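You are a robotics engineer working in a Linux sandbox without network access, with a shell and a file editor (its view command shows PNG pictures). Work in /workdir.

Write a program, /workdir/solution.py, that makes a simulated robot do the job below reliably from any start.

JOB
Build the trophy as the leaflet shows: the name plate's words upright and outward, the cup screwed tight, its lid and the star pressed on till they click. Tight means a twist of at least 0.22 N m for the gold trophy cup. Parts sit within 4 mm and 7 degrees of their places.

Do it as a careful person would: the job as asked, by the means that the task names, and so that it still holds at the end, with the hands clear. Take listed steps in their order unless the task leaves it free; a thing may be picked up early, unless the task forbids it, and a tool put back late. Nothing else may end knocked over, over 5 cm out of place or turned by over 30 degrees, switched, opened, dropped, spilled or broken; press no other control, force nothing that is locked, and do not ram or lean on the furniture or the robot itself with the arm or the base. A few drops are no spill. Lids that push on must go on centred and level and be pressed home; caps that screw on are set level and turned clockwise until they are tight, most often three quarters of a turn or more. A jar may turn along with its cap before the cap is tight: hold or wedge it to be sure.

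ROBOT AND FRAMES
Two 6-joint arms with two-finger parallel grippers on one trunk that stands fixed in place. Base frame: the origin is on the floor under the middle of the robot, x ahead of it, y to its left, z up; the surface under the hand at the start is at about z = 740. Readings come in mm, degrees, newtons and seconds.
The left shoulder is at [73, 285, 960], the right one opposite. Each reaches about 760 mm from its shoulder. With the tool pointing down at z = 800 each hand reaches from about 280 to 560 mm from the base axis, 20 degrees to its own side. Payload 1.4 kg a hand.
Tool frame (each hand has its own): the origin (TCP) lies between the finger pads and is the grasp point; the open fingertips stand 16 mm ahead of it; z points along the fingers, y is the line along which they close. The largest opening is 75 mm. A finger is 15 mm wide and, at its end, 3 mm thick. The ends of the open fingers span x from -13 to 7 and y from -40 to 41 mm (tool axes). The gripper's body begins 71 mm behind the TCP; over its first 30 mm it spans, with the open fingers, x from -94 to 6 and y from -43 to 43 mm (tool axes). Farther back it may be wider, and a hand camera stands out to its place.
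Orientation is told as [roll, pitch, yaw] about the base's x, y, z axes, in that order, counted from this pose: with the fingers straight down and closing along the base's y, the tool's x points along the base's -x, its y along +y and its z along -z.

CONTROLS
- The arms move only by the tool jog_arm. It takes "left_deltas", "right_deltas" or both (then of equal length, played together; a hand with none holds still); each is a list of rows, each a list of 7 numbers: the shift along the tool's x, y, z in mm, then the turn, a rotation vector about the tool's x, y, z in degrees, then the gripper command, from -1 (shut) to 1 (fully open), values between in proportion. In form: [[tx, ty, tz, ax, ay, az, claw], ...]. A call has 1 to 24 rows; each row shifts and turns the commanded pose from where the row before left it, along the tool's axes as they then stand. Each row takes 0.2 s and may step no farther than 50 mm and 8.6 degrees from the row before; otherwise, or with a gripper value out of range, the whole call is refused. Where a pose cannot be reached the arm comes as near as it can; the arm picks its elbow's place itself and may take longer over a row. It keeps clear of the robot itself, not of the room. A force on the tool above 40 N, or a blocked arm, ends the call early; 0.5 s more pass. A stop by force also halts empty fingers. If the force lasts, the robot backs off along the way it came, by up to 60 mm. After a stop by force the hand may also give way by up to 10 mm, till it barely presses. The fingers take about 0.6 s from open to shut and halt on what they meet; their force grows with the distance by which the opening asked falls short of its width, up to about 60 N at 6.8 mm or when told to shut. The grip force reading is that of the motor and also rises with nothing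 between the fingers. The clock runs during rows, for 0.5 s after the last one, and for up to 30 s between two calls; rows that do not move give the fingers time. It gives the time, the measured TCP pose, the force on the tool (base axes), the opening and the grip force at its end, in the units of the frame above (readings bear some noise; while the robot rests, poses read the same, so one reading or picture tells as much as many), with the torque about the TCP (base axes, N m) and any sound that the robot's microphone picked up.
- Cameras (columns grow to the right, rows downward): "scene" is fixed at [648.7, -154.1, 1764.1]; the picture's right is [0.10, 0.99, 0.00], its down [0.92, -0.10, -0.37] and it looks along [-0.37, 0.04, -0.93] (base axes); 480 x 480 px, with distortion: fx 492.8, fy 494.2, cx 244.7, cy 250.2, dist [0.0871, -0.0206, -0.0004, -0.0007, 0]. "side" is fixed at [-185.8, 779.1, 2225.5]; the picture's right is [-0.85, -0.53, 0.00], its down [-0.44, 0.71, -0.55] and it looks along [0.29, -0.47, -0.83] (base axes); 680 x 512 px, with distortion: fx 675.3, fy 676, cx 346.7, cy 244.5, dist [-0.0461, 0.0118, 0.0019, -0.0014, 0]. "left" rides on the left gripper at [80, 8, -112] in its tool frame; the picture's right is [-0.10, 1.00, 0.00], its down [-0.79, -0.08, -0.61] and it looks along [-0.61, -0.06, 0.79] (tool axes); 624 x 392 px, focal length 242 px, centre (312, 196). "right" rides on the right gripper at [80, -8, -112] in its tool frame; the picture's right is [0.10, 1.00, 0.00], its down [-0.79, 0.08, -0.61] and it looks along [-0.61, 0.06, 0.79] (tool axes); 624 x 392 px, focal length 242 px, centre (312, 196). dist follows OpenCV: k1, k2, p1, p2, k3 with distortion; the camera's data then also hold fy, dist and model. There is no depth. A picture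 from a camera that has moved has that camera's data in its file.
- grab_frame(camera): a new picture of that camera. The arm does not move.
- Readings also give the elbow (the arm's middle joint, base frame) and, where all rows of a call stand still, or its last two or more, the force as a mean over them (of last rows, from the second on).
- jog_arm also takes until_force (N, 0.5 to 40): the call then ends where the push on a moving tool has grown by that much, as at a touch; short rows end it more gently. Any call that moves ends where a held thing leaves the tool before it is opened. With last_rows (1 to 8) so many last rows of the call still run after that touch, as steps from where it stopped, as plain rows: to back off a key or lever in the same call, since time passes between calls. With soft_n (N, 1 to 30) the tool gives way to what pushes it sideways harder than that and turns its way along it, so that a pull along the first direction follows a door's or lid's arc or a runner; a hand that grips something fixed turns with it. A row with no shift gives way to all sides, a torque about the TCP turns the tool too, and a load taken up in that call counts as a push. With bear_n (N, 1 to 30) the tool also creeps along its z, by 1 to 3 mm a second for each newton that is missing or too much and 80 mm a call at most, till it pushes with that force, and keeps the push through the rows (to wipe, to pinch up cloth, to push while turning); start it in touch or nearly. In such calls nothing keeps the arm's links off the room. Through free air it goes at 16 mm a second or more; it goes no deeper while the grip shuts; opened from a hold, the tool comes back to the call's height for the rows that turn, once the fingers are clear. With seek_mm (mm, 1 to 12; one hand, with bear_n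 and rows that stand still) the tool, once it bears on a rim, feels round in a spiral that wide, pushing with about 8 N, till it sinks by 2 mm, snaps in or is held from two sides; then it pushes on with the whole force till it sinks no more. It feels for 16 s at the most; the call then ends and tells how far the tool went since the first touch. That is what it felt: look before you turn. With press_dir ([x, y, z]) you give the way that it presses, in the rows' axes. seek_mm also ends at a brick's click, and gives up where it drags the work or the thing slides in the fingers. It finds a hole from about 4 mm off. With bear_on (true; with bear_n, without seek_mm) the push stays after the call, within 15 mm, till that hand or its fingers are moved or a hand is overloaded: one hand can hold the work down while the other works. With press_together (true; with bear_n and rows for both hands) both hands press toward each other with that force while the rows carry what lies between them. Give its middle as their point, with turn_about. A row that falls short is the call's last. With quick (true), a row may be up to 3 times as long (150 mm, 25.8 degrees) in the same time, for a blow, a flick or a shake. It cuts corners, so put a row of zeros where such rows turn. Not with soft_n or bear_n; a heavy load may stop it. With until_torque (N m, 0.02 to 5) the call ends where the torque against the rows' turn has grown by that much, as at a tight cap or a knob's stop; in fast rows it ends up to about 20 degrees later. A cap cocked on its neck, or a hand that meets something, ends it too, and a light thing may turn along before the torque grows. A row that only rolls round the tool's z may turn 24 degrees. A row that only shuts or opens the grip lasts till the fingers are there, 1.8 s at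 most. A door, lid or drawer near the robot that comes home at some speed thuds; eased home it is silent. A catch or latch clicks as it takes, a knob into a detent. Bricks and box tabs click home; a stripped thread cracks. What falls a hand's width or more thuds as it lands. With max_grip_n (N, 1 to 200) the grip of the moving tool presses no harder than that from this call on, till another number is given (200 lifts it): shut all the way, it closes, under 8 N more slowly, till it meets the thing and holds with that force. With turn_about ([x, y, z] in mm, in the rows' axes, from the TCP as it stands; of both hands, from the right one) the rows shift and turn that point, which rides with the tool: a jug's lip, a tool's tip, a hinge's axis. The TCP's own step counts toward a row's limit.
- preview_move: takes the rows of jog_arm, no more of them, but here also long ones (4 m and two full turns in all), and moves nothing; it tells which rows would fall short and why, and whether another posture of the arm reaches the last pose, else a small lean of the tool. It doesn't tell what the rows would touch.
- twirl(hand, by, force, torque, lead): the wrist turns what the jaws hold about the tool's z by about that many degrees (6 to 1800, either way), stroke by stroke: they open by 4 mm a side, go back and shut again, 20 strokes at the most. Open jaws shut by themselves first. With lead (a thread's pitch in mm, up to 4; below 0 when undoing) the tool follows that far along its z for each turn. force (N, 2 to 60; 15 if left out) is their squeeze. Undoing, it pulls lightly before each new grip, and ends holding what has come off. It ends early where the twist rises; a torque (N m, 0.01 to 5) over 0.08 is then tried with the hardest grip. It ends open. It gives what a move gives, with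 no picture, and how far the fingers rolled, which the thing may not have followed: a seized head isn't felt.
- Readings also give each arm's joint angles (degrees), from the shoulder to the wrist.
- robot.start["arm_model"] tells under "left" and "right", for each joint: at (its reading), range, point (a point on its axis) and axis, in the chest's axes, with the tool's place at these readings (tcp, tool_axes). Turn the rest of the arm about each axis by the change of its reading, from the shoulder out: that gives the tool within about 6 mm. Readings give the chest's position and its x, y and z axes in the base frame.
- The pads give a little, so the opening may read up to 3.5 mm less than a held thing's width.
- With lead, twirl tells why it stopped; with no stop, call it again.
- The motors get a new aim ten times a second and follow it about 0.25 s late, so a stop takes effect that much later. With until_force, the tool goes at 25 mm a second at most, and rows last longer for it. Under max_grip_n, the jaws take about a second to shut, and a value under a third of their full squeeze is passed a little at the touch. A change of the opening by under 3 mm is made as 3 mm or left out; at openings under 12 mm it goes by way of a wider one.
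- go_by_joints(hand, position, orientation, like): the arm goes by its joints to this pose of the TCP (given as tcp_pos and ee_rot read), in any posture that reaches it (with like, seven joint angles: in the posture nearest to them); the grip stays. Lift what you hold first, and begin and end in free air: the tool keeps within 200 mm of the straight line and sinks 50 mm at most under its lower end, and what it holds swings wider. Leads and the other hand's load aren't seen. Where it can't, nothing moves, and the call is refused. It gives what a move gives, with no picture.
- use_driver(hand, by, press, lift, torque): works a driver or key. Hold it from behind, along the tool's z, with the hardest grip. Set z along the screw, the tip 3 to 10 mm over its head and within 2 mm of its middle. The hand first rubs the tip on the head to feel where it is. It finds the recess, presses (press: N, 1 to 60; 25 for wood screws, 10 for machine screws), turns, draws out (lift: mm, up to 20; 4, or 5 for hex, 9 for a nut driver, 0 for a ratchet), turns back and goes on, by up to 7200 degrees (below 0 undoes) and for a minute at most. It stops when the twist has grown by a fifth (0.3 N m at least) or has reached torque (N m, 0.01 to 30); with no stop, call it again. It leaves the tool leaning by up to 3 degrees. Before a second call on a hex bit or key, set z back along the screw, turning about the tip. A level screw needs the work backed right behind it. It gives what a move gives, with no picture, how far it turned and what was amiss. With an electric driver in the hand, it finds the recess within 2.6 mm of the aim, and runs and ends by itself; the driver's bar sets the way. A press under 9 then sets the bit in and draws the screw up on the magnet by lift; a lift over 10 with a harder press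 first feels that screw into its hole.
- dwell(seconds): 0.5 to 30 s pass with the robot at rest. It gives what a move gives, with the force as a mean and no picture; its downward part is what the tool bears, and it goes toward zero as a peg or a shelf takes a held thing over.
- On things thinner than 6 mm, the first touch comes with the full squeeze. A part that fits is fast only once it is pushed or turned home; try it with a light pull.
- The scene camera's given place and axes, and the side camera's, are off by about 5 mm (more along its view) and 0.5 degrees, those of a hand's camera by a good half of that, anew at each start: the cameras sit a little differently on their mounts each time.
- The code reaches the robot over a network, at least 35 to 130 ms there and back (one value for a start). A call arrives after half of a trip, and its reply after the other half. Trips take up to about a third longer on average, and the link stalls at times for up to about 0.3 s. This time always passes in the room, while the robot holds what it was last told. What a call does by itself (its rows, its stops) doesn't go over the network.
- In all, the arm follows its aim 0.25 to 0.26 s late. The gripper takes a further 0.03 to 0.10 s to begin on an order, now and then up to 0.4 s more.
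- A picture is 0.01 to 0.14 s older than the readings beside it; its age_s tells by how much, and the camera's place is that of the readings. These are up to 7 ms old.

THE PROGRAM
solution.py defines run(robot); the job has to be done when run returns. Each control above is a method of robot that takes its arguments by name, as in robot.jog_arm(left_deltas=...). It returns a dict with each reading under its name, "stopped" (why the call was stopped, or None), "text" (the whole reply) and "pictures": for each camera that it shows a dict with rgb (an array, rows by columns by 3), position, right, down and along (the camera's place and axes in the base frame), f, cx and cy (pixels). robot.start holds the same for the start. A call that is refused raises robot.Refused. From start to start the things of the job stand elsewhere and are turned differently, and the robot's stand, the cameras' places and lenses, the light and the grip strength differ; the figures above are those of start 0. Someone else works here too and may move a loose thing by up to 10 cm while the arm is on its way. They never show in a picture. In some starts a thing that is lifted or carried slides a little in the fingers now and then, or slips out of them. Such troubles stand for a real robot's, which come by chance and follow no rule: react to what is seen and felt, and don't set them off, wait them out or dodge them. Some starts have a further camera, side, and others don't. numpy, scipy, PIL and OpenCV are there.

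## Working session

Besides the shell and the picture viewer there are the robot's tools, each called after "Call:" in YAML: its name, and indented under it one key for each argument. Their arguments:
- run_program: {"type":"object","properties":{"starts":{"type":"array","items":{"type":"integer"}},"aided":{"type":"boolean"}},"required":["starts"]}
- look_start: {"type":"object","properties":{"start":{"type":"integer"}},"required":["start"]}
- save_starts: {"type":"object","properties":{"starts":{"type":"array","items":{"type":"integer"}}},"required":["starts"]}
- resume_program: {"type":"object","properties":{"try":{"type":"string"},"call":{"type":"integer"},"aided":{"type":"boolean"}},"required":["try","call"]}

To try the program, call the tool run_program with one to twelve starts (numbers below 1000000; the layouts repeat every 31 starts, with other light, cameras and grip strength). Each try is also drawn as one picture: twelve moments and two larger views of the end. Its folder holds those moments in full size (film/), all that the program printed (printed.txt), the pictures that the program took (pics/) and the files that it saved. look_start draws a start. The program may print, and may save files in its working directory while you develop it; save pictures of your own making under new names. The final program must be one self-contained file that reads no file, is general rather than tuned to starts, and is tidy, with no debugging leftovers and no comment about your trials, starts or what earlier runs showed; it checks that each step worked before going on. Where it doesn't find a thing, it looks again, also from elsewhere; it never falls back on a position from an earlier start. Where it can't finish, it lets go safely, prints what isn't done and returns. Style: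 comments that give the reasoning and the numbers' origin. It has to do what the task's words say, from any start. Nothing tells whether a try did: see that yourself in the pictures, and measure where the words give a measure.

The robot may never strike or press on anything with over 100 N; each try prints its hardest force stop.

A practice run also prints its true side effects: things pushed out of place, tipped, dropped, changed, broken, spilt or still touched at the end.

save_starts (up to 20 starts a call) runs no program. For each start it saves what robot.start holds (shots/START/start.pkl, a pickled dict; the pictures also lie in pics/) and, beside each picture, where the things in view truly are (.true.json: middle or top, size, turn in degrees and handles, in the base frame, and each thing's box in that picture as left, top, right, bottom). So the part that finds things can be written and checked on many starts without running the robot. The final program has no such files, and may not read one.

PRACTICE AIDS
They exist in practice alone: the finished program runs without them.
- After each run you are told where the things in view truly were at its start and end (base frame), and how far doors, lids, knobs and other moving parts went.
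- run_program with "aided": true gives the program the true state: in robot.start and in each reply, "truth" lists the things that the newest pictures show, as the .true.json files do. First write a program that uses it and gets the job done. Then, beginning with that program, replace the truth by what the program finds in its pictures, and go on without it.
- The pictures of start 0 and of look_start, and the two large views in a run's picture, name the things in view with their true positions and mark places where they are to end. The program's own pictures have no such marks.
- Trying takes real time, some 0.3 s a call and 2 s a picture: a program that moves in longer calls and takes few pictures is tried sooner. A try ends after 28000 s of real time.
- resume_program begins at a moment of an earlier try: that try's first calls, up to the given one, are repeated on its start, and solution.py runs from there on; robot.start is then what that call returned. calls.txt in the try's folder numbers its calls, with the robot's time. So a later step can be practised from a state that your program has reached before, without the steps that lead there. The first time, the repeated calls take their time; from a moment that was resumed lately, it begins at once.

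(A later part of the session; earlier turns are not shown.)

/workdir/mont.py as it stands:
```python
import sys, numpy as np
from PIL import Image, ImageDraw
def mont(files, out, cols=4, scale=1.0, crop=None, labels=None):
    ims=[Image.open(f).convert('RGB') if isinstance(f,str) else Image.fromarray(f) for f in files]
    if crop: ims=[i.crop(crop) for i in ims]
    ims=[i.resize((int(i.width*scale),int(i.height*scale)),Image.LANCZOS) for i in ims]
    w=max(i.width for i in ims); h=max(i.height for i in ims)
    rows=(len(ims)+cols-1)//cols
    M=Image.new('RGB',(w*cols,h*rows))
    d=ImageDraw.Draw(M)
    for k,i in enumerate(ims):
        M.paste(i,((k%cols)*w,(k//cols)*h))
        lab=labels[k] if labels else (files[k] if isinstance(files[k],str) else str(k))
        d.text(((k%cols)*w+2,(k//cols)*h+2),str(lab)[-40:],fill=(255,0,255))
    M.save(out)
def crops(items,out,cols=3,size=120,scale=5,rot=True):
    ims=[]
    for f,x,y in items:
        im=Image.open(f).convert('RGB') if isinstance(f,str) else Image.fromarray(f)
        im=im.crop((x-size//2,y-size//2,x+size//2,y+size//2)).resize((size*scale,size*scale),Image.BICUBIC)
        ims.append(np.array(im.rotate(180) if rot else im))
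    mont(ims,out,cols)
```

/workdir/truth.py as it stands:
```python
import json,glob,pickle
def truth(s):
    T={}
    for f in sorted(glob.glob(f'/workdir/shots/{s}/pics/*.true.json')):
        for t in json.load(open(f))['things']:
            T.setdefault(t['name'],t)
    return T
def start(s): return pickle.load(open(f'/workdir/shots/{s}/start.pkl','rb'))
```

```bash
cd /workdir && cat src/f_arm.py src/g_room.py
```

```text
# ---------------------------------------------------------------------------------------------
# Moving one arm. Its joints are soft and stick, so moves are worked out joint by joint.
# ---------------------------------------------------------------------------------------------

class Trouble(Exception):
    """A step did not go as it should."""


class Link:
    """The robot and its newest readings."""

    def __init__(self, robot):
        self.robot, self.reply = robot, robot.start

    def call(self, control, **arguments):
        self.reply = getattr(self.robot, control)(**arguments)
        return self.reply


class Arm:
    # Measured per joint: the angle by which it stops short of its aim, the play of its gear
    # to either side, and its stiffness in N m per degree.
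    DRAG = np.array([0.24, 0.4, 0.48, 0.5, 0.46, 0.39])
    DRAG_PER_MM = np.array([0, 0.001, 0, 0, 0, 0])      # the shoulder's grows with the reach
    PLAY = np.array([0.13, 0.02, 0, 0, 0.09, 0.05])
    STIFFNESS = np.array([1.4, 1.4, 1.4, 0.175, 0.175, 0.175])
    SCATTER = np.array([0.12, 0.2, 0.2, 0.17, 0.14, 0.14])     # degrees by which its stop varies

    def __init__(self, link, name):
        self.link, self.name, self.side = link, name, 1 if name == 'left' else -1
        self.rig, self.table_hue = Rig(self.side), None
        self.held, self.hold = None, None       # the thing in the fingers and its pose in the tool frame
        self.grip, self.first_hold = None, None     # how it was gripped, and its pose then
        self.unsure = False                     # whether its present pose is in doubt
        self.claw, self.heard = 1.0, ''
        self.width = 0.0                        # the opening at which the jaws last came to a halt
        self.push = np.zeros(3)                 # force that the tool is to exert, in N
        self.bias, self.play = np.array([0, 0, 1.0, 0, 0, 0]), np.zeros(6)
        self.command = self.motors

    def read(self, key):
        return np.array(self.link.reply[f'{self.name}_{key}'], float)

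    @property
    def motors(self):
        rotation = Rotation.from_euler('xyz', self.read('ee_rot'), degrees=True).as_rotvec(degrees=True)
        return solve_joints(self.side, shift(self.read('tcp_pos')) @ twist(rotation) @ DOWN)

    @property
    def q(self):
        return self.motors + self.play

    @property
    def pose(self):
        return self.rig.tool(self.q)

    @property
    def opening(self):
        return float(self.read('opening'))

    @property
    def force(self):
        return np.array(self.link.reply.get(f'{self.name}_mean force', self.read('contact_force')), float)

    def resync(self):
        """Rows count from the commanded pose, which can't be read: this sets it to the present one."""
        self.command, self.push = self.motors, np.zeros(3)
        try:
            self.link.call('go_by_joints', hand=self.name, position=self.read('tcp_pos').tolist(),
                           orientation=self.read('ee_rot').tolist(), like=self.read('joint angles').tolist())
        except self.link.robot.Refused:
            pass

    def rows(self, commands):
        """The jog rows that lead through these joint commands, within a row's 50 mm and 8.6 degrees."""
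        rows = []
        for a, b in zip([self.command, *commands], commands):
            step = inverse(chain(self.side, a)[0]) @ chain(self.side, b)[0]
            count = int(max(norm(place(step)) / 42, norm(rotvec(step)) / 7.5)) + 1
            poses = chain(self.side, np.linspace(a, b, count + 1))[0]
            steps = inverse(poses[:-1]) @ poses[1:]
            rows += np.c_[place(steps), rotvec(steps), np.full(len(steps), self.claw)].tolist()
        return rows

    def send(self, commands, rest=1, **options):
        rows = self.rows(commands) + [[0, 0, 0, 0, 0, 0, self.claw]] * rest
        self.command = commands[-1] if len(commands) else self.command
        for first in range(0, len(rows), 24):
            before = self.motors
            reply = self.link.call('jog_arm', **{f'{self.name}_deltas': rows[first:first + 24]}, **options)
            self.play = np.clip(self.play - (self.motors - before), -self.PLAY, self.PLAY)
            self.heard += str(reply.get('heard') or '')
            short = [key for key in reply if key.startswith(self.name) and 'out of reach' in key]
            if reply['stopped'] or short:
                self.resync()
                raise Trouble(f'the {self.name} arm stopped: {reply["stopped"] or short[0]}')

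    def jacobian(self, q, point=(0, 0, 0)):
        """Shift of a point of the tool frame (mm) and turn of the tool (degrees) for a degree of each joint."""
        tool, places, axes = chain(self.side, q + self.rig.errors[:6])
        return np.c_[np.radians(np.cross(axes, carry(tool, point) - places)), axes].T

    def follow(self, path, free=True, rest=1):
        """Leads the joints through these angles, each aimed past its goal by its drag.

        In free air, part of what is left of the error goes into the tool's bias for the next moves.
        """
        start, last, motors = self.q, self.q, self.motors
        way, commands = np.zeros(6), []
        for q in path:
            moves = abs(q - last) > 0.1
            way, last = np.where(moves, np.sign(q - last), way), np.where(moves, q, last)
            J = self.jacobian(q)
            aim = last + (self.DRAG + self.DRAG_PER_MM * np.degrees(norm(J[:2, 0])) + self.PLAY) * way
            # A force is made by aiming each joint off by its share of the torque, so the tool stays put.
            trim = np.degrees(J[:3].T) / 1000 @ self.push / self.STIFFNESS
            trim += np.linalg.solve(J.T @ J + 0.1 * np.eye(6), J.T @ self.bias)
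            commands.append(np.where(way, aim, motors) + trim)
        self.send(commands, rest)
        if free:
            self.bias += 0.25 * J @ (np.clip(last - self.q, -0.8, 0.8) * (abs(self.q - start) > 0.2))

    def swing(self, corners, pace):
        """Goes through the joint angles in corners, starting and ending gently; pace in mm a row."""
        corners = np.vstack([self.q, corners])
        tools = chain(self.side, corners)[0]
        lengths = np.maximum(norm(np.diff(place(tools), axis=0), axis=1), 5 * abs(np.diff(corners, axis=0)).max(1))
        along = np.r_[0, np.cumsum(lengths + 1e-3)]
        stations = along[-1] * (1 - np.cos(np.linspace(0, np.pi, int(1.5 * along[-1] / pace) + 3)[1:])) / 2
        self.follow(np.array([np.interp(stations, along, column) for column in corners.T]).T)

    def line(self, *goals, pace=15, free=True):
        """Moves the tool straight to a goal pose; of several, at once to the first and then on through the rest."""
        corners, poses = goals if len(goals) > 1 else [self.pose, *goals], []
        for a, b in zip(corners, corners[1:]):
            count = int(max(norm(place(b) - place(a)), 2 * norm(rotvec(b @ inverse(a)))) / pace) + 1
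            poses += [between(a, b, k / count) for k in range(1, count + 1)]
        path = self.rig.joints(np.array([*goals[:-1][:1], *poses]))
        if leeway(path).min() < -1:
            raise Trouble(f'the {self.name} arm cannot reach that far')
        self.follow(path, free)

    def nudge(self, goal, point=None, pace=3, free=True, weights=(1, 1, 1, 0.6, 0.6, 0.3)):
        """A small move that brings a point of the tool frame where the goal pose puts it.

        Each joint that moves adds its scatter, so the set of joints is taken that promises the
        least error; weights count it in mm and degrees. Tells whether any move was worth making.
        """
        pose, point = self.pose, np.zeros(3) if point is None else point
        wanted = np.r_[carry(goal, point) - carry(pose, point), rotvec(goal @ inverse(pose))] * weights
        J = self.jacobian(self.q, point) * np.array(weights)[:, None]
        # Elbow and wrist stop less surely as the arm straightens.
        scatter = self.SCATTER * (1 + np.array([0, 0, 1, 1, 0, 0]) * (max(80 - self.q[2], 0) / 30) ** 2)
        options = []
        for used in itertools.product((0, 1), repeat=6):
            step = np.linalg.lstsq(J * used, wanted, rcond=None)[0]
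            if (abs(step) > 0.11).sum() == sum(used) and leeway(self.q + step) > min(0, leeway(self.q)) - 0.5:
                options.append((norm(J @ step - wanted) ** 2 + norm(J * used * scatter) ** 2, step))
        step = min(options, key=lambda option: option[0])[1]
        if abs(step).max() < 0.1:
            return False
        self.follow(np.linspace(self.q, self.q + step, int(norm(wanted[:3]) / pace) + 2)[1:], free)
        return True

    def settle(self, goal, point=None, tries=3, **options):
        """Gets as near to the goal pose as the joints' friction allows."""
        if norm(place(goal) - place(self.pose)) > 12 or norm(rotvec(goal @ inverse(self.pose))) > 4:
            self.line(goal)
        for _ in range(tries):
            if not self.nudge(goal, point, **options):
                break

    def press(self, newtons):
        """Bears down with that force, where the tool is."""
        self.push = -newtons * Z
        self.follow([self.q], free=False, rest=3)

    def open(self, width):
        self.claw = float(np.clip(width / 37.5 - 1, -1, 1))
        self.held, self.hold, self.unsure = None, None, False
        self.send([], 2)

    def shut(self, newtons):
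        # A joint that is still aimed past its goal would creep on at the jaws' jolt.
        self.follow([self.q], free=False, rest=0)
        self.claw = -1.0
        self.send([], 3, max_grip_n=newtons)
        self.width = self.opening
        return self.width

    def look(self):
        """A picture from the hand's camera, posed in the base frame, with the hand's own cover marked."""
        view = View(self.link.robot.grab_frame(camera=self.name)['pictures'][self.name], self.table_hue)
        view.reading, view.pose = self.q, self.rig.camera(self.q)
        return self.covered(view)

    def covered(self, view):
        view.cover = (fingers(self.opening, 1) + PALM).moved(view.pose @ inverse(self.rig.mount))
        view.paint(view.cover, view.labels, colour=UNSEEN)
        return view


# ---------------------------------------------------------------------------------------------
# Free space, and ways through it.
# ---------------------------------------------------------------------------------------------

SHELF = np.array([158.0, 0, 865])                # the upper front edge of the robot's own shelf, from its pictures


def hand_spheres(side, opening):
    """Centres (tool frame) and radii of spheres that wrap the fingers, body, wrist and camera."""
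    half = np.array(Finger(FINGER).corners)
    half = np.vstack([*half, *(half[:-1] + half[1:]) / 2]) + [0, opening / 2, 0]
    spheres = [(*p, 0) for p in np.vstack([half, half * [1, -1, 1]])]
    spheres += [(x, y, -80, 26) for x in (-72, -40, -10) for y in (-36, 0, 36)]
    spheres += [(-44, 0, -125, 36), (-44, 0, -165, 36), (80, 8 * side, -112, 24), (35, 0, -118, 14)]
    return np.array(spheres, float)


def cylinder_gap(points, x, y, radius, top):
    out, up = np.hypot(points[..., 0] - x, points[..., 1] - y) - radius, points[..., 2] - top
    return np.hypot(np.maximum(out, 0), np.maximum(up, 0)) + np.minimum(np.maximum(out, up), 0)


def facing(side, point, tilt, yaw=0.0):
    """A tool pose at the point: leaning away from the arm by tilt, then turned about the vertical."""
    return shift(point) @ turn(Z, heading(point - shoulder(side)) + yaw) @ turn(Y, -np.asarray(tilt)) @ DOWN


def polar(side, bearing, radius, z):
    return carry(turn(Z, bearing), radius * X) + shoulder(side) * [1, 1, 0] + z * Z


class Room:
    """Where the table lies, and what stands on or behind it."""

    CELL, CORNER, CELLS = 10.0, np.array([0.0, -900.0]), (110, 180)     # a grid over the arms' reach

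    def __init__(self):
        self.posts = {}                         # name -> [(x, y, radius, top)]
        self.centres = np.moveaxis(np.indices(self.CELLS), 0, -1) * self.CELL + self.CORNER
        self.walls = self.boards = np.full(self.CELLS, 999.0)
        self.table = np.zeros(self.CELLS)

    def lookup(self, grid, points):
        cells = np.clip((points[..., :2] - self.CORNER) / self.CELL + 0.5, 0, np.array(self.CELLS) - 1).astype(int)
        return grid[cells[..., 0], cells[..., 1]]

    def chart(self, views):
        """Table top is what shows green in at least two pictures; what rises behind it is in the way."""
        points, votes = np.dstack([self.centres, np.full(self.CELLS, TABLE)]), np.zeros(self.CELLS)
        for view in views:
            uv = view.pixels(points)
            green = cv2.erode((view.labels == GREEN).astype(np.uint8), np.ones((3, 3)))
            votes += cv2.remap(green, uv.astype(np.float32), None, cv2.INTER_NEAREST) * view.shows(uv)
        for x, y, radius, _ in itertools.chain(*self.posts.values()):
            votes[norm(self.centres - [x, y], axis=2) < radius + 15] = 2
        disc = cv2.getStructuringElement(cv2.MORPH_ELLIPSE, (13, 13))       # fills in what the parts hide
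        table = cv2.morphologyEx((votes >= 2).astype(np.uint8), cv2.MORPH_OPEN, np.ones((3, 3)))
        patches = cv2.connectedComponents(cv2.morphologyEx(table, cv2.MORPH_CLOSE, disc))[1]
        table = (patches == np.bincount(patches[patches > 0]).argmax()).astype(np.uint8)
        # Walls may stand anywhere round the table but between it and the robot. What hides a piece of
        # table within its outline is a lower board, such as the leaflet.
        robot = ((np.array([[0, -520], [0, 520]]) - self.CORNER) / self.CELL).astype(np.int32)[:, None, ::-1]
        within, free = (cv2.fillConvexPoly(np.zeros_like(table), cv2.convexHull(points), 1)
                        for points in (cv2.findNonZero(table), np.vstack([cv2.findNonZero(table), robot])))
        behind = (table == 0) & np.any([self.lookup(cv2.erode(table, np.ones((5, 5))), u * self.centres)
                                        for u in np.linspace(0.2, 1, 30)], axis=0)
        within = cv2.erode(within, np.ones((5, 5))) > 0

        def distance(blocked):
            inner, outer = (cv2.distanceTransform(m.astype(np.uint8), cv2.DIST_L2, 5) for m in (blocked, ~blocked))
            return self.CELL * np.minimum(outer - inner, 99)

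        self.walls = distance(behind & ~within | (free == 0))
        self.boards = distance(behind & within)
        self.table = distance(table == 0)

    def gap(self, points, skip=()):
        """Distance of points from the walls, the leaflet and all things but those in skip."""
        height = points[..., 2] - TABLE
        # The leaflet stands on the table, 265 mm high, and leans back by a third of that.
        gap = np.minimum(self.lookup(self.walls, points),
                         np.maximum(self.lookup(self.boards, points) + 0.3 * height, height - 275))
        for name, posts in self.posts.items():
            for post in posts if name not in skip else ():
                gap = np.minimum(gap, cylinder_gap(points, *post))
        return gap

    def body(self, arm, q, opening, load=None):
        """Spheres (centres for each posture, radii) of an arm with its hand and load."""
        spheres = hand_spheres(arm.side, opening)
        if load is not None:
            spheres = np.vstack([spheres, np.c_[load, np.zeros(len(load))]])
        tool, places, _ = chain(arm.side, q + arm.rig.errors[:6])
        hand = spheres[:, :3] @ np.swapaxes(tool[..., :3, :3], -1, -2) + place(tool)[..., None, :]
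        links = [places[..., k, :] * (1 - u) + places[..., k + 1, :] * u for k in (1, 2) for u in (0.25, 0.5, 0.75, 1)]
        centres = np.concatenate([hand, np.stack(links, -2)], -2) + arm.rig.errors[6:9]
        return centres, np.r_[spheres[:, 3], [40] * len(links)]

    def clearance(self, arm, q, opening, load=None, skip=(), floor=True):
        """The least gap round the arm for each posture in q. Without floor, fingers and load may touch the table."""
        q = np.nan_to_num(q)
        centres, radii = self.body(arm, q, opening, load)
        gap = np.minimum(self.gap(centres, skip), np.where(floor | (radii > 0), centres[..., 2] - TABLE, 999))
        gap[..., :-8] = np.minimum(gap, self.own_gap(arm, q, centres))[..., :-8]
        if 'other arm' not in skip:
            theirs, their_radii = self.body(arm.other, arm.other.q, arm.other.opening)
            for centre, radius in [*zip(theirs[-21::2], their_radii[-21::2]), (place(arm.other.pose), 10)]:
                gap = np.minimum(gap, norm(centres - centre, axis=-1) - radius - 25)
        return (gap - radii).min(-1)

    @staticmethod
    def own_gap(arm, q, centres):
        """Distance from the robot's shelf and shoulders, both truly and as its controller reckons it."""
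        drawn = (chain(arm.side, q)[0] @ inverse(arm.rig.tool(q)))[..., None, :3, :]
        points = np.array([centres, (drawn[..., :3] @ centres[..., None])[..., 0] + drawn[..., 3]])
        return np.min([np.maximum(points[..., 0] - SHELF[0], points[..., 2] - SHELF[2]),
                       *(cylinder_gap(points, *shoulder(side)[:2], 60, 1000) for side in (1, -1))], axis=(0, 1))

    def route(self, arm, goal, load=None):
        """Joint-space corners of the shortest of some ways to the goal that keeps 25 mm clear."""
        start, side = arm.q, arm.side
        # Postures to go by, from just over the parts to over the finished trophy; the higher, the more the tool leans.
        stations = [(radius, z, tilt)
                    for z, tilt in ((880, 0), (880, 30), (960, 10), (1020, 20), (1100, 35), (1180, 50))
                    for radius in (260, 340, 420, 500)]
        bends = arm.rig.joints(np.array([facing(side, polar(side, 0, r, z), tilt) for r, z, tilt in stations]))
        ways = [[goal]]
        for bend in bends[leeway(bends) > 3]:
            a, m, b = (np.r_[q[0], bend[1:4], q[4:]] for q in (start, (start + goal) / 2, goal))
            level = [np.r_[q[0], bend[1:]] for q in (start, goal)]
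            ways += [[a, goal], [m, goal], [b, goal], [a, b, goal], [*level, goal]]
        # Beside something tall, the hand has to go straight up first or come straight down.
        lifts = arm.rig.joints(shift(np.outer([60, 120, 180], Z)) @ arm.rig.tool(np.array([start, goal]))[:, None])
        up, down = (q[leeway(q) > 3] for q in lifts)
        ways += [[*first, *way[:-1], *last[::-1], goal]
                 for way in ways for first, last in ((up, ()), ((), down), (up, down))]

        def length(way):
            return norm(np.diff([start, *way], axis=0) * [2, 1, 1, 0.6, 0.6, 0.3], axis=1).sum()

        def dense(way):
            corners = np.vstack([start, way])
            return np.vstack([np.linspace(p, q, int(abs(q - p).max() / 2.5) + 2) for p, q in zip(corners, corners[1:])])

        best = (-np.inf, None)
        for way in sorted(ways, key=length):
            path = dense(way)
            gaps = self.clearance(arm, path, arm.opening, load)
            travelled = np.r_[0, np.cumsum(norm(np.diff(place(chain(side, path)[0]), axis=0), axis=1))]
            # Near its ends a way can't be asked to keep much clearer than the ends themselves.
            possible = np.minimum(gaps[0] + 0.15 * travelled, gaps[-1] + 0.15 * (travelled[-1] - travelled))
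            needed = np.minimum(25, possible - 4)
            best = max(best, ((gaps - needed).min(), way), key=lambda option: option[0])
            if best[0] >= 0:
                break
        if best[0] < -15:
            raise Trouble(f'there is no clear way for the {arm.name} arm')
        return best[1]
```

```bash
cd /workdir && sed -n 48,66p runs/075_start6/dbg.txt | cut -c1-200; sed -n 150,166p runs/075_start5/calls.txt | cut -c1-260; cat lab.py | head -60
```

```text
[148]     hold plate 0.96 [ 0.91 -0.33 -0.03] [ 0.07  0.01 -0.11] 61.1
[149]     hold plate 0.96 [ 0.   -0.02 -0.01] [ 0.04  0.   -0.05] 61.1
[149]     words 0.06266327 3.3087991313599576
[149]   move base left 9.7 [360. 220. 740.] -30.00000000000003 59.99999999999999
[156]     sight base 0.89 0.69 [-0.39  3.99 -0.13] [-0.04  0.03  0.59]
[164]     shut base 5.2 [-1.06 -0.06  2.71] [-0.21 -0.06 -0.04]
[165]    call 165 ['stopped in row 7 (left hand): the arm was blocked; the commanded pose is now the measured one']
[166] Mishap: the left arm stopped: stopped in row 7 (left hand): the arm was blocked; the commanded pose is now the measured one.
[166]  step>insert_plate>turn_base_for_plate>move>fetch>line>_traced>follow>send
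[167]   truth base [504.0, -223.0, 827.0] y0 t2 | plate [308.0, -401.0, 1049.0] y-113 t27 | drum [460.0, 166.0, 749.0] y-95 t0 | dish [481.0, -345.0, 746.0] y18 t0 | column [331.0, -42.0, 775.0] y-104
[167] -- mishap call 167 clock 319.1 cpu 51
[168]   move base left 8.0 [ 500. -220.  740.] -14.999999999999996 60.150574641194474
[169]    call 169 ['stopped in row 10 (left hand): the arm was blocked; the commanded pose is now the measured one']
[170] Mishap: the left arm stopped: stopped in row 10 (left hand): the arm was blocked; the commanded pose is now the measured one.
[170]  recover>retreat>put_away>lay>move>set_down>travel>swing>_traced>follow>send
[171]   truth base [493.0, -216.0, 828.0] y-16 t3 | plate [308.0, -401.0, 1049.0] y-113 t27 | drum [460.0, 166.0, 749.0] y-95 t0 | dish [481.0, -345.0, 746.0] y18 t0 | column [331.0, -42.0, 775.0] y-1
[171] -- mishap call 171 clock 324.0 cpu 51
[172]   move base left 8.2 [ 500. -220.  740.] -14.999999999999996 60.150574641194474
[173]    call 173 ['stopped in row 6 (left hand): the arm was blocked; the commanded pose is now the measured one']
150 287.6 s jog_arm
151 288.6 s jog_arm
152 289.5 s jog_arm
153 291.5 s jog_arm
154 292.7 s jog_arm
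155 293.5 s jog_arm
156 294.9 s jog_arm
157 297.3 s jog_arm
158 298.1 s go_by_joints
159 298.1 s grab_frame
160 298.9 s go_by_joints
161 299.7 s go_by_joints
162 303.4 s jog_arm
163 304.2 s go_by_joints
164 304.2 s grab_frame
165 304.9 s go_by_joints
166 305.7 s go_by_joints
import pickle,sys,glob,time,os
for f in sorted(glob.glob('/workdir/src/[a-y]_*.py')): exec(compile(open(f).read(),f,'exec'))
from mont import mont,crops
from truth import truth,start
np.set_printoptions(precision=2,suppress=True,linewidth=170)
PAL=np.array([[0,90,0],[200,200,200],[255,200,0],[255,0,0],[0,0,255],[0,0,0]],np.uint8)
def tcp(r,h): return shift(r[h+'_tcp_pos'])@twist(Rotation.from_euler('xyz',r[h+'_ee_rot'],degrees=True).as_rotvec(degrees=True))@DOWN
def overlay(view,items,scale=3,crop=None,gamma=.8):
    im=cv2.resize((255*(view.rgb/255)**gamma).astype(np.uint8),None,fx=scale,fy=scale,interpolation=cv2.INTER_CUBIC)
    for model,T in items:
        E=view.contour(model,T,view.cover)
        if not len(E): continue
        for u,w in zip((view.pixels(carry(T,E[:,:3]))+.5)*scale-.5,E[:,6]):
            x,y=int(round(u[0])),int(round(u[1])); im[max(y-(scale>3),0):y+1,max(x-(scale>3),0):x+1]=(255,0,255) if w>.6 else (0,255,255)
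    if crop is not None:
        x,y,r=crop; x=np.clip(x,0,view.size[0]); y=np.clip(y,0,view.size[1]); im=np.pad(im,((r*scale,)*2,(r*scale,)*2,(0,0)))[int(y)*scale:(int(y)+2*r)*scale,int(x)*scale:(int(x)+2*r)*scale]
    return np.ascontiguousarray(im)
def load(run): return pickle.load(open(f'/workdir/runs/{run}/log.pkl','rb'))
SIDE={'left':1,'right':-1}
TN={'trophy base':'base','parts stand':'rack','white marble drum':'drum','gold column dish':'dish','blue column':'column','silver column top':'top','gold cup stem':'stem','gold trophy cup':'cup','gold cup lid':'lid','red star':'star','silver name plate':'plate'}
def logview(e,rig=None,hue=None):
    h=e['hand']; v=View(e['g']['pictures'][h],hue); v.reading=solve_joints(SIDE[h],tcp(e['r'],h)); v.opening=e['r'][h+'_opening']; v.pose=tcp(e['r'],h)@MOUNTS[SIDE[h]]
    if rig is not None:
        v.pose=rig.camera(v.reading); v.cover=(fingers(v.opening,1)+PALM).moved(v.pose@inverse(rig.mount)); v.paint(v.cover,v.labels,colour=UNSEEN)
    return v
def compare(poses,T):
    A=[];B=[];N=[]
    for n,t in T.items():
        if TN.get(n) in poses:
            k=TN[n]; m=MODELS['stand' if k=='rack' else k].middle; A.append(carry(poses[k],m)[:2]); B.append(t['centre'][:2]); N.append((k,t))
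    A=np.array(A);B=np.array(B); a,b=A-A.mean(0),B-B.mean(0); th=np.degrees(np.arctan2((a[:,0]*b[:,1]-a[:,1]*b[:,0]).sum(),(a*b).sum())); e=a@turn(Z,th)[:2,:2].T-b
    print('  frame',A.mean(0)-B.mean(0),round(th,2),'missing',set(KIT)-set(poses),' '.join(f"{k}:{norm(x):.1f}"+(f"/{wrap(heading(poses[k][:3,0])+th-t['yaw']):.0f}" if k in SYMMETRY else '') for (k,t),x in zip(N,e)))
def offline(D,pick):
    L=[e for e in D['log'] if e['hand'] in SIDE]; sv={}; sc=View(D['start']['pictures']['scene']); marks=sc.on_level(small_blobs(sc),TABLE+12)
    for h in SIDE:
        es=pick([e for e in L if e['hand']==h]); rig=Rig(SIDE[h]); vs=[logview(e) for e in es]; hue=np.median([v.table_hue for v in vs],0); rig.hue=hue
        rig.measure_mount(vs[:5]); sv[rig]=[logview(e,rig,hue) for e in es]; align_roughly(rig,sv[rig],marks); print(h,len(es),len(marks),place(rig.mount),rig.errors)
    t=time.time(); poses=identify([v.posed(rig.camera(v.reading)) for rig in sv for v in sv[rig]],KIT); print('identify',time.time()-t)
    T={t['name']:t for t in D['start']['truth']}
    for e in D['log']: T.update({t['name']:t for t in e['g']['truth']})
    compare(poses,T); t=time.time(); pics=calibrate(sv,poses); print('calibrate',time.time()-t,sum(len(p[2]) for p in pics)); compare(poses,T)
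    for rig in sv: print(rig.errors)
    return sv,poses,pics
def getcal(s):
    cal,poses=pickle.load(open(f'/workdir/tmp/cal{s}.pkl','rb')); rigs={}
    for s,e,m,hue in cal: r=Rig(s); r.errors[:len(e)]=e; r.mount,r.hue=m,hue; rigs[s]=r
    return rigs,poses
class FakeRobot:
    class Refused(Exception): pass
    def __init__(s,start): s.start=start
def fake(s):
    """Job with true poses for layout s, both arms parked, table = generous"""
    b=Job(FakeRobot(start(s))); T={TN[k]:v for k,v in truth(s).items() if k in TN}
    for k,t in T.items():
        if k=='plate': continue
        P=shift(*t['centre'][:2],TABLE)@turn(Z,t['yaw'])
        b.enter({k:P@STAR_LYING if k=='star' else P})
    for a in b.arms:
        H=facing(a.side, polar(a.side, 22*a.side, 270, 1070), 25); a.link.reply=dict(a.link.reply); b.link.reply[a.name+'_tcp_pos']=place(H); b.link.reply[a.name+'_ee_rot']=Rotation.from_matrix((H@inverse(DOWN))[:3,:3]).as_euler('xyz',degrees=True)
    st=start(s); vs=[View(st['pictures']['scene'])]*2
```

```bash
cd /workdir && sed -n 5,112p runs/075_start10/dbg.txt | cut -c1-220 | grep -v "sight \(drum\|dish\|column\|top\|stem\|cup\|lid\|star\)"
```

```text
[73]   truth plate [623.0, 172.0, 755.0] y-92 t90 | stand [633.0, 163.0, 747.0] y-92 t0
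[73] Mishap: dropped on purpose.
[73]  step
[74]   truth base [545.0, -64.0, 824.0] y-177 t0 | plate [623.0, 172.0, 755.0] y-92 t90 | drum [395.0, 49.0, 749.0] y31 t0 | dish [401.0, -56.0, 746.0] y87 t0 | column [438.0, 237.0, 775.0] y73 t0 | top [525.0, -343.0, 7
[74] -- mishap call 74 clock 157.8 cpu 45
[81]     sight base 0.88 0.66 [-0.31 -0.12 -1.16] [ 0.01  0.01 -0.11]
[81]     sight base 0.88 0.66 [-0.   -0.   -1.15] [0.01 0.01 0.  ]
[81]     seated plate 0.02 0.0 0 0.1 [-0.03  0.4  -7.06]
[81]     sight stand 0.53 0.5 [-2.35 -1.14 -0.07] [ 0.   -0.   -0.47]
[81]     sight stand 0.53 0.5 [-2.35 -1.14 -0.07] [ 0.   -0.   -0.47]
[83]     sight base 0.95 0.73 [ 0.22 -0.72  0.61] [-0.01  0.01 -0.14]
[83]     seated plate 0.6 0.0 0 0.47 [ 0.01  0.99 -9.74]
[83]     sight stand 0.65 0.5 [0.62 0.28 0.24] [ 0.01 -0.01 -0.4 ]
[83]     sight stand 0.65 0.5 [0.62 0.28 0.24] [ 0.01 -0.01 -0.4 ]
[85]     sight base 0.89 0.61 [-2.09  1.14 -2.22] [-0.01  0.09 -0.25]
[85]     seated plate 0.94 0.0 0 0.76 [ -0.03   0.52 -15.74]
[85]     sight stand 0.86 0.62 [-5.94 -2.74 -0.71] [-0.02  0.01 -0.24]
[85]     rests [(array([633.  , 199.58, 741.  ]), 0, np.float64(0.0)), (array([620.54, 178.24, 756.37]), 1, np.float64(1.29)), (array([630.99, 194.17, 763.  ]), 90, np.float64(0.52))]
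[85]     stock ['plate'] {'plate': array([639.53, 177.57, 756.32])}
[85]   move plate left 8.7 [ 389.5  -196.45  741.  ] 29.999999999999996 70.0
[89]     sight plate 0.86 0.84 [ 2.11  2.42 -2.74] [ 0.02  0.01 -0.41]
[99]     shut plate 60.8 [-6.71  0.88  0.06] [ 0.83  1.5  -0.14]
[101]     hold plate 0.89 [ 1.11 -0.1   1.26] [-0.12  0.24  0.19] 60.8
[104]     hold plate 0.85 [0.03 0.2  0.09] [-0.05  0.01  0.07] 60.8
[109]     sight plate 0.9 0.92 [-0.1  -0.82  1.67] [-0.03 -0.01  0.54]
[109]   pass 18.1 [ 461.09 -125.86  901.1 ] [ 0.3  43.06 89.19 43.97 43.68 66.92] [ 42.87  34.91 107.77 -34.79  65.47 -31.36]
[115]     sight plate 0.0 0.0 [0. 0. 0.] [0. 0. 0.]
[115]     sight plate 0.0 0.0 [0. 0. 0.] [0. 0. 0.]
[115] Mishap: the plate is not where it was.
[115]  step>insert_plate>regrip_plate>hand_over>fetch>locate
[116]   truth base [545.0, -64.0, 824.0] y-177 t0 | plate [417.0, -260.0, 741.0] y-153 t90 | drum [395.0, 49.0, 749.0] y31 t0 | dish [401.0, -56.0, 746.0] y87 t0 | column [438.0, 237.0, 775.0] y73 t0 | top [525.0, -343.0
[116] -- mishap call 116 clock 238.1 cpu 51
[123]     sight base 0.89 0.67 [ 1.52  0.   -1.  ] [-0.02  0.    0.5 ]
[123]     sight base 0.89 0.67 [ 0.  0. -1.] [-0.02  0.    0.01]
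[123]     seated plate 0.07 0.0 0 0.16 [ 0.03  0.31 -6.93]
[123]     sight stand 0.54 0.51 [2.62 2.22 0.11] [ 0.   -0.   -0.16]
[125]     sight base 0.94 0.71 [ 0.32 -0.59  0.36] [ 0.03  0.02 -0.17]
[125]     seated plate 0.65 0.0 0 0.48 [-0.03  1.1  -9.4 ]
[127]     sight base 0.9 0.61 [-1.53  0.42 -2.6 ] [-0.03  0.07 -0.28]
[127]     seated plate 0.95 0.0 0 0.75 [ -0.02   0.52 -15.64]
[127]     stock ['plate'] {'plate': array([ 428.03, -272.8 ,  741.  ])}
[127]   pass 20.1 [ 461.09 -125.86  901.1 ] [-0.44 46.89 85.51 47.78 38.96 63.39] [ 42.87  34.91 107.77 -34.79  65.47 -31.36]
[131]     sight plate 0.91 0.94 [1.41 1.65 0.03] [0.02 0.01 0.21]
[140]     shut plate 60.8 [-1.06 -0.33  3.41] [-0.19  0.31  0.04]
[142]     hold plate 0.83 [-0.32 -0.12 -0.53] [-0.    0.24 -0.04] 60.8
[142] -- fetched call 142 clock 280.5 cpu 55
[146]     hold plate 0.86 [-0.28 -0.11  0.29] [ 0.03  0.16 -0.12] 60.8
[149] -- met call 149 clock 302.7 cpu 55
[150]     held out 0.74 [-0.77 -1.   -1.45] [-0.5  -0.5   0.09]
[154]     held out 0.81 [-0.03 -0.9   1.03] [-0.4   0.05 -0.07]
[160]     shut plate 60.8 [ 0.86 -0.53 -1.08] [-0.03  0.07  0.03]
[165]     hold plate 0.81 [-0.87 -0.2   1.81] [ 0.02 -0.4   0.  ] 60.8
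[166]     hold plate 0.8 [-0.16  0.03  0.25] [-0.   -0.27  0.03] 60.8
[166]     words 0.14214063 -2.4301793959658022
[166]   pass 25.4 [523.55 124.46 977.95] [ 10.77  13.94 147.41 -64.03  79.94 106.23] [27.68 58.16 57.73  2.4  39.12 79.01]
[166] -- fetched call 166 clock 322.5 cpu 57
[170]     hold plate 0.83 [ 0.53  0.21 -1.41] [ 0.04  0.09 -0.07] 60.8
[172] -- met call 172 clock 343.5 cpu 57
[173]     held out 0.62 [-1.13 -1.82  0.45] [-0.42 -0.61 -0.01]
[177]     held out 0.69 [ 0.18 -0.8   0.38] [ 0.06  0.19 -0.34]
[183]     shut plate 60.8 [ 1.   -0.28 -0.25] [ 0.1  -0.09  0.03]
[189]     hold plate 0.77 [0.12 0.05 0.04] [-0.06  0.03  0.11] 60.8
[190]     hold plate 0.76 [ 0.01  0.02 -0.  ] [-0.04  0.03  0.09] 60.8
[190]     words 0.076664805 3.0400801718891697
[190]   move base left 32.0 [ 400. -160.  740.] 165.00000000000003 35.0
[195]     sight base 0.87 0.73 [ 0.98  0.54 -2.06] [-0.07  0.15  0.38]
[202]     shut base 5.3 [ 1.8  -1.36  0.18] [-0.59  0.4   1.08]
[204]     hold base 0.59 [-0.58 -0.68  8.36] [ 0.03 -1.04 -0.24] 5.3
[206]     hold base 0.65 [-0.31 -0.31  1.92] [ 0.06 -0.77 -0.16] 5.3
[213]     sight base 0.85 0.75 [-6.67  4.66  0.11] [-0.09  0.28 -0.3 ]
[213]   move base left 31.5 [ 400. -160.  740.] 165.00000000000003 29.999999999999993
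[216]     sight base 0.85 0.76 [-0.51 -0.25 -0.35] [-0.09  0.3  -0.09]
[223]     shut base 5.3 [-0.38 -0.05 -0.6 ] [-0.14 -0.02 -0.03]
[225]     hold base 0.57 [-0.84 -0.34  7.7 ] [ 0.03 -0.76 -0.09] 5.3
[227]     hold base 0.62 [-0.41  0.08  1.99] [-0.07 -0.81 -0.12] 5.3
[234]     sight base 0.85 0.76 [-4.42  6.92  0.44] [-0.07  0.27  0.25]
[234] -- base call 234 clock 435.5 cpu 59
[234] Mishap: there is no way to bring the plate to its holder.
[234]  step>insert_plate
[235]   truth base [393.0, -156.0, 824.0] y165 t0 | plate [304.0, -405.0, 1047.0] y-113 t15 | drum [395.0, 49.0, 749.0] y31 t0 | dish [401.0, -56.0, 746.0] y87 t0 | column [438.0, 237.0, 775.0] y73 t0 | top [525.0, -343.
[235] -- mishap call 235 clock 435.5 cpu 59
[242]     sight base 0.87 0.76 [ 0.56 -1.79  0.7 ] [-0.03  0.02 -0.02]
```

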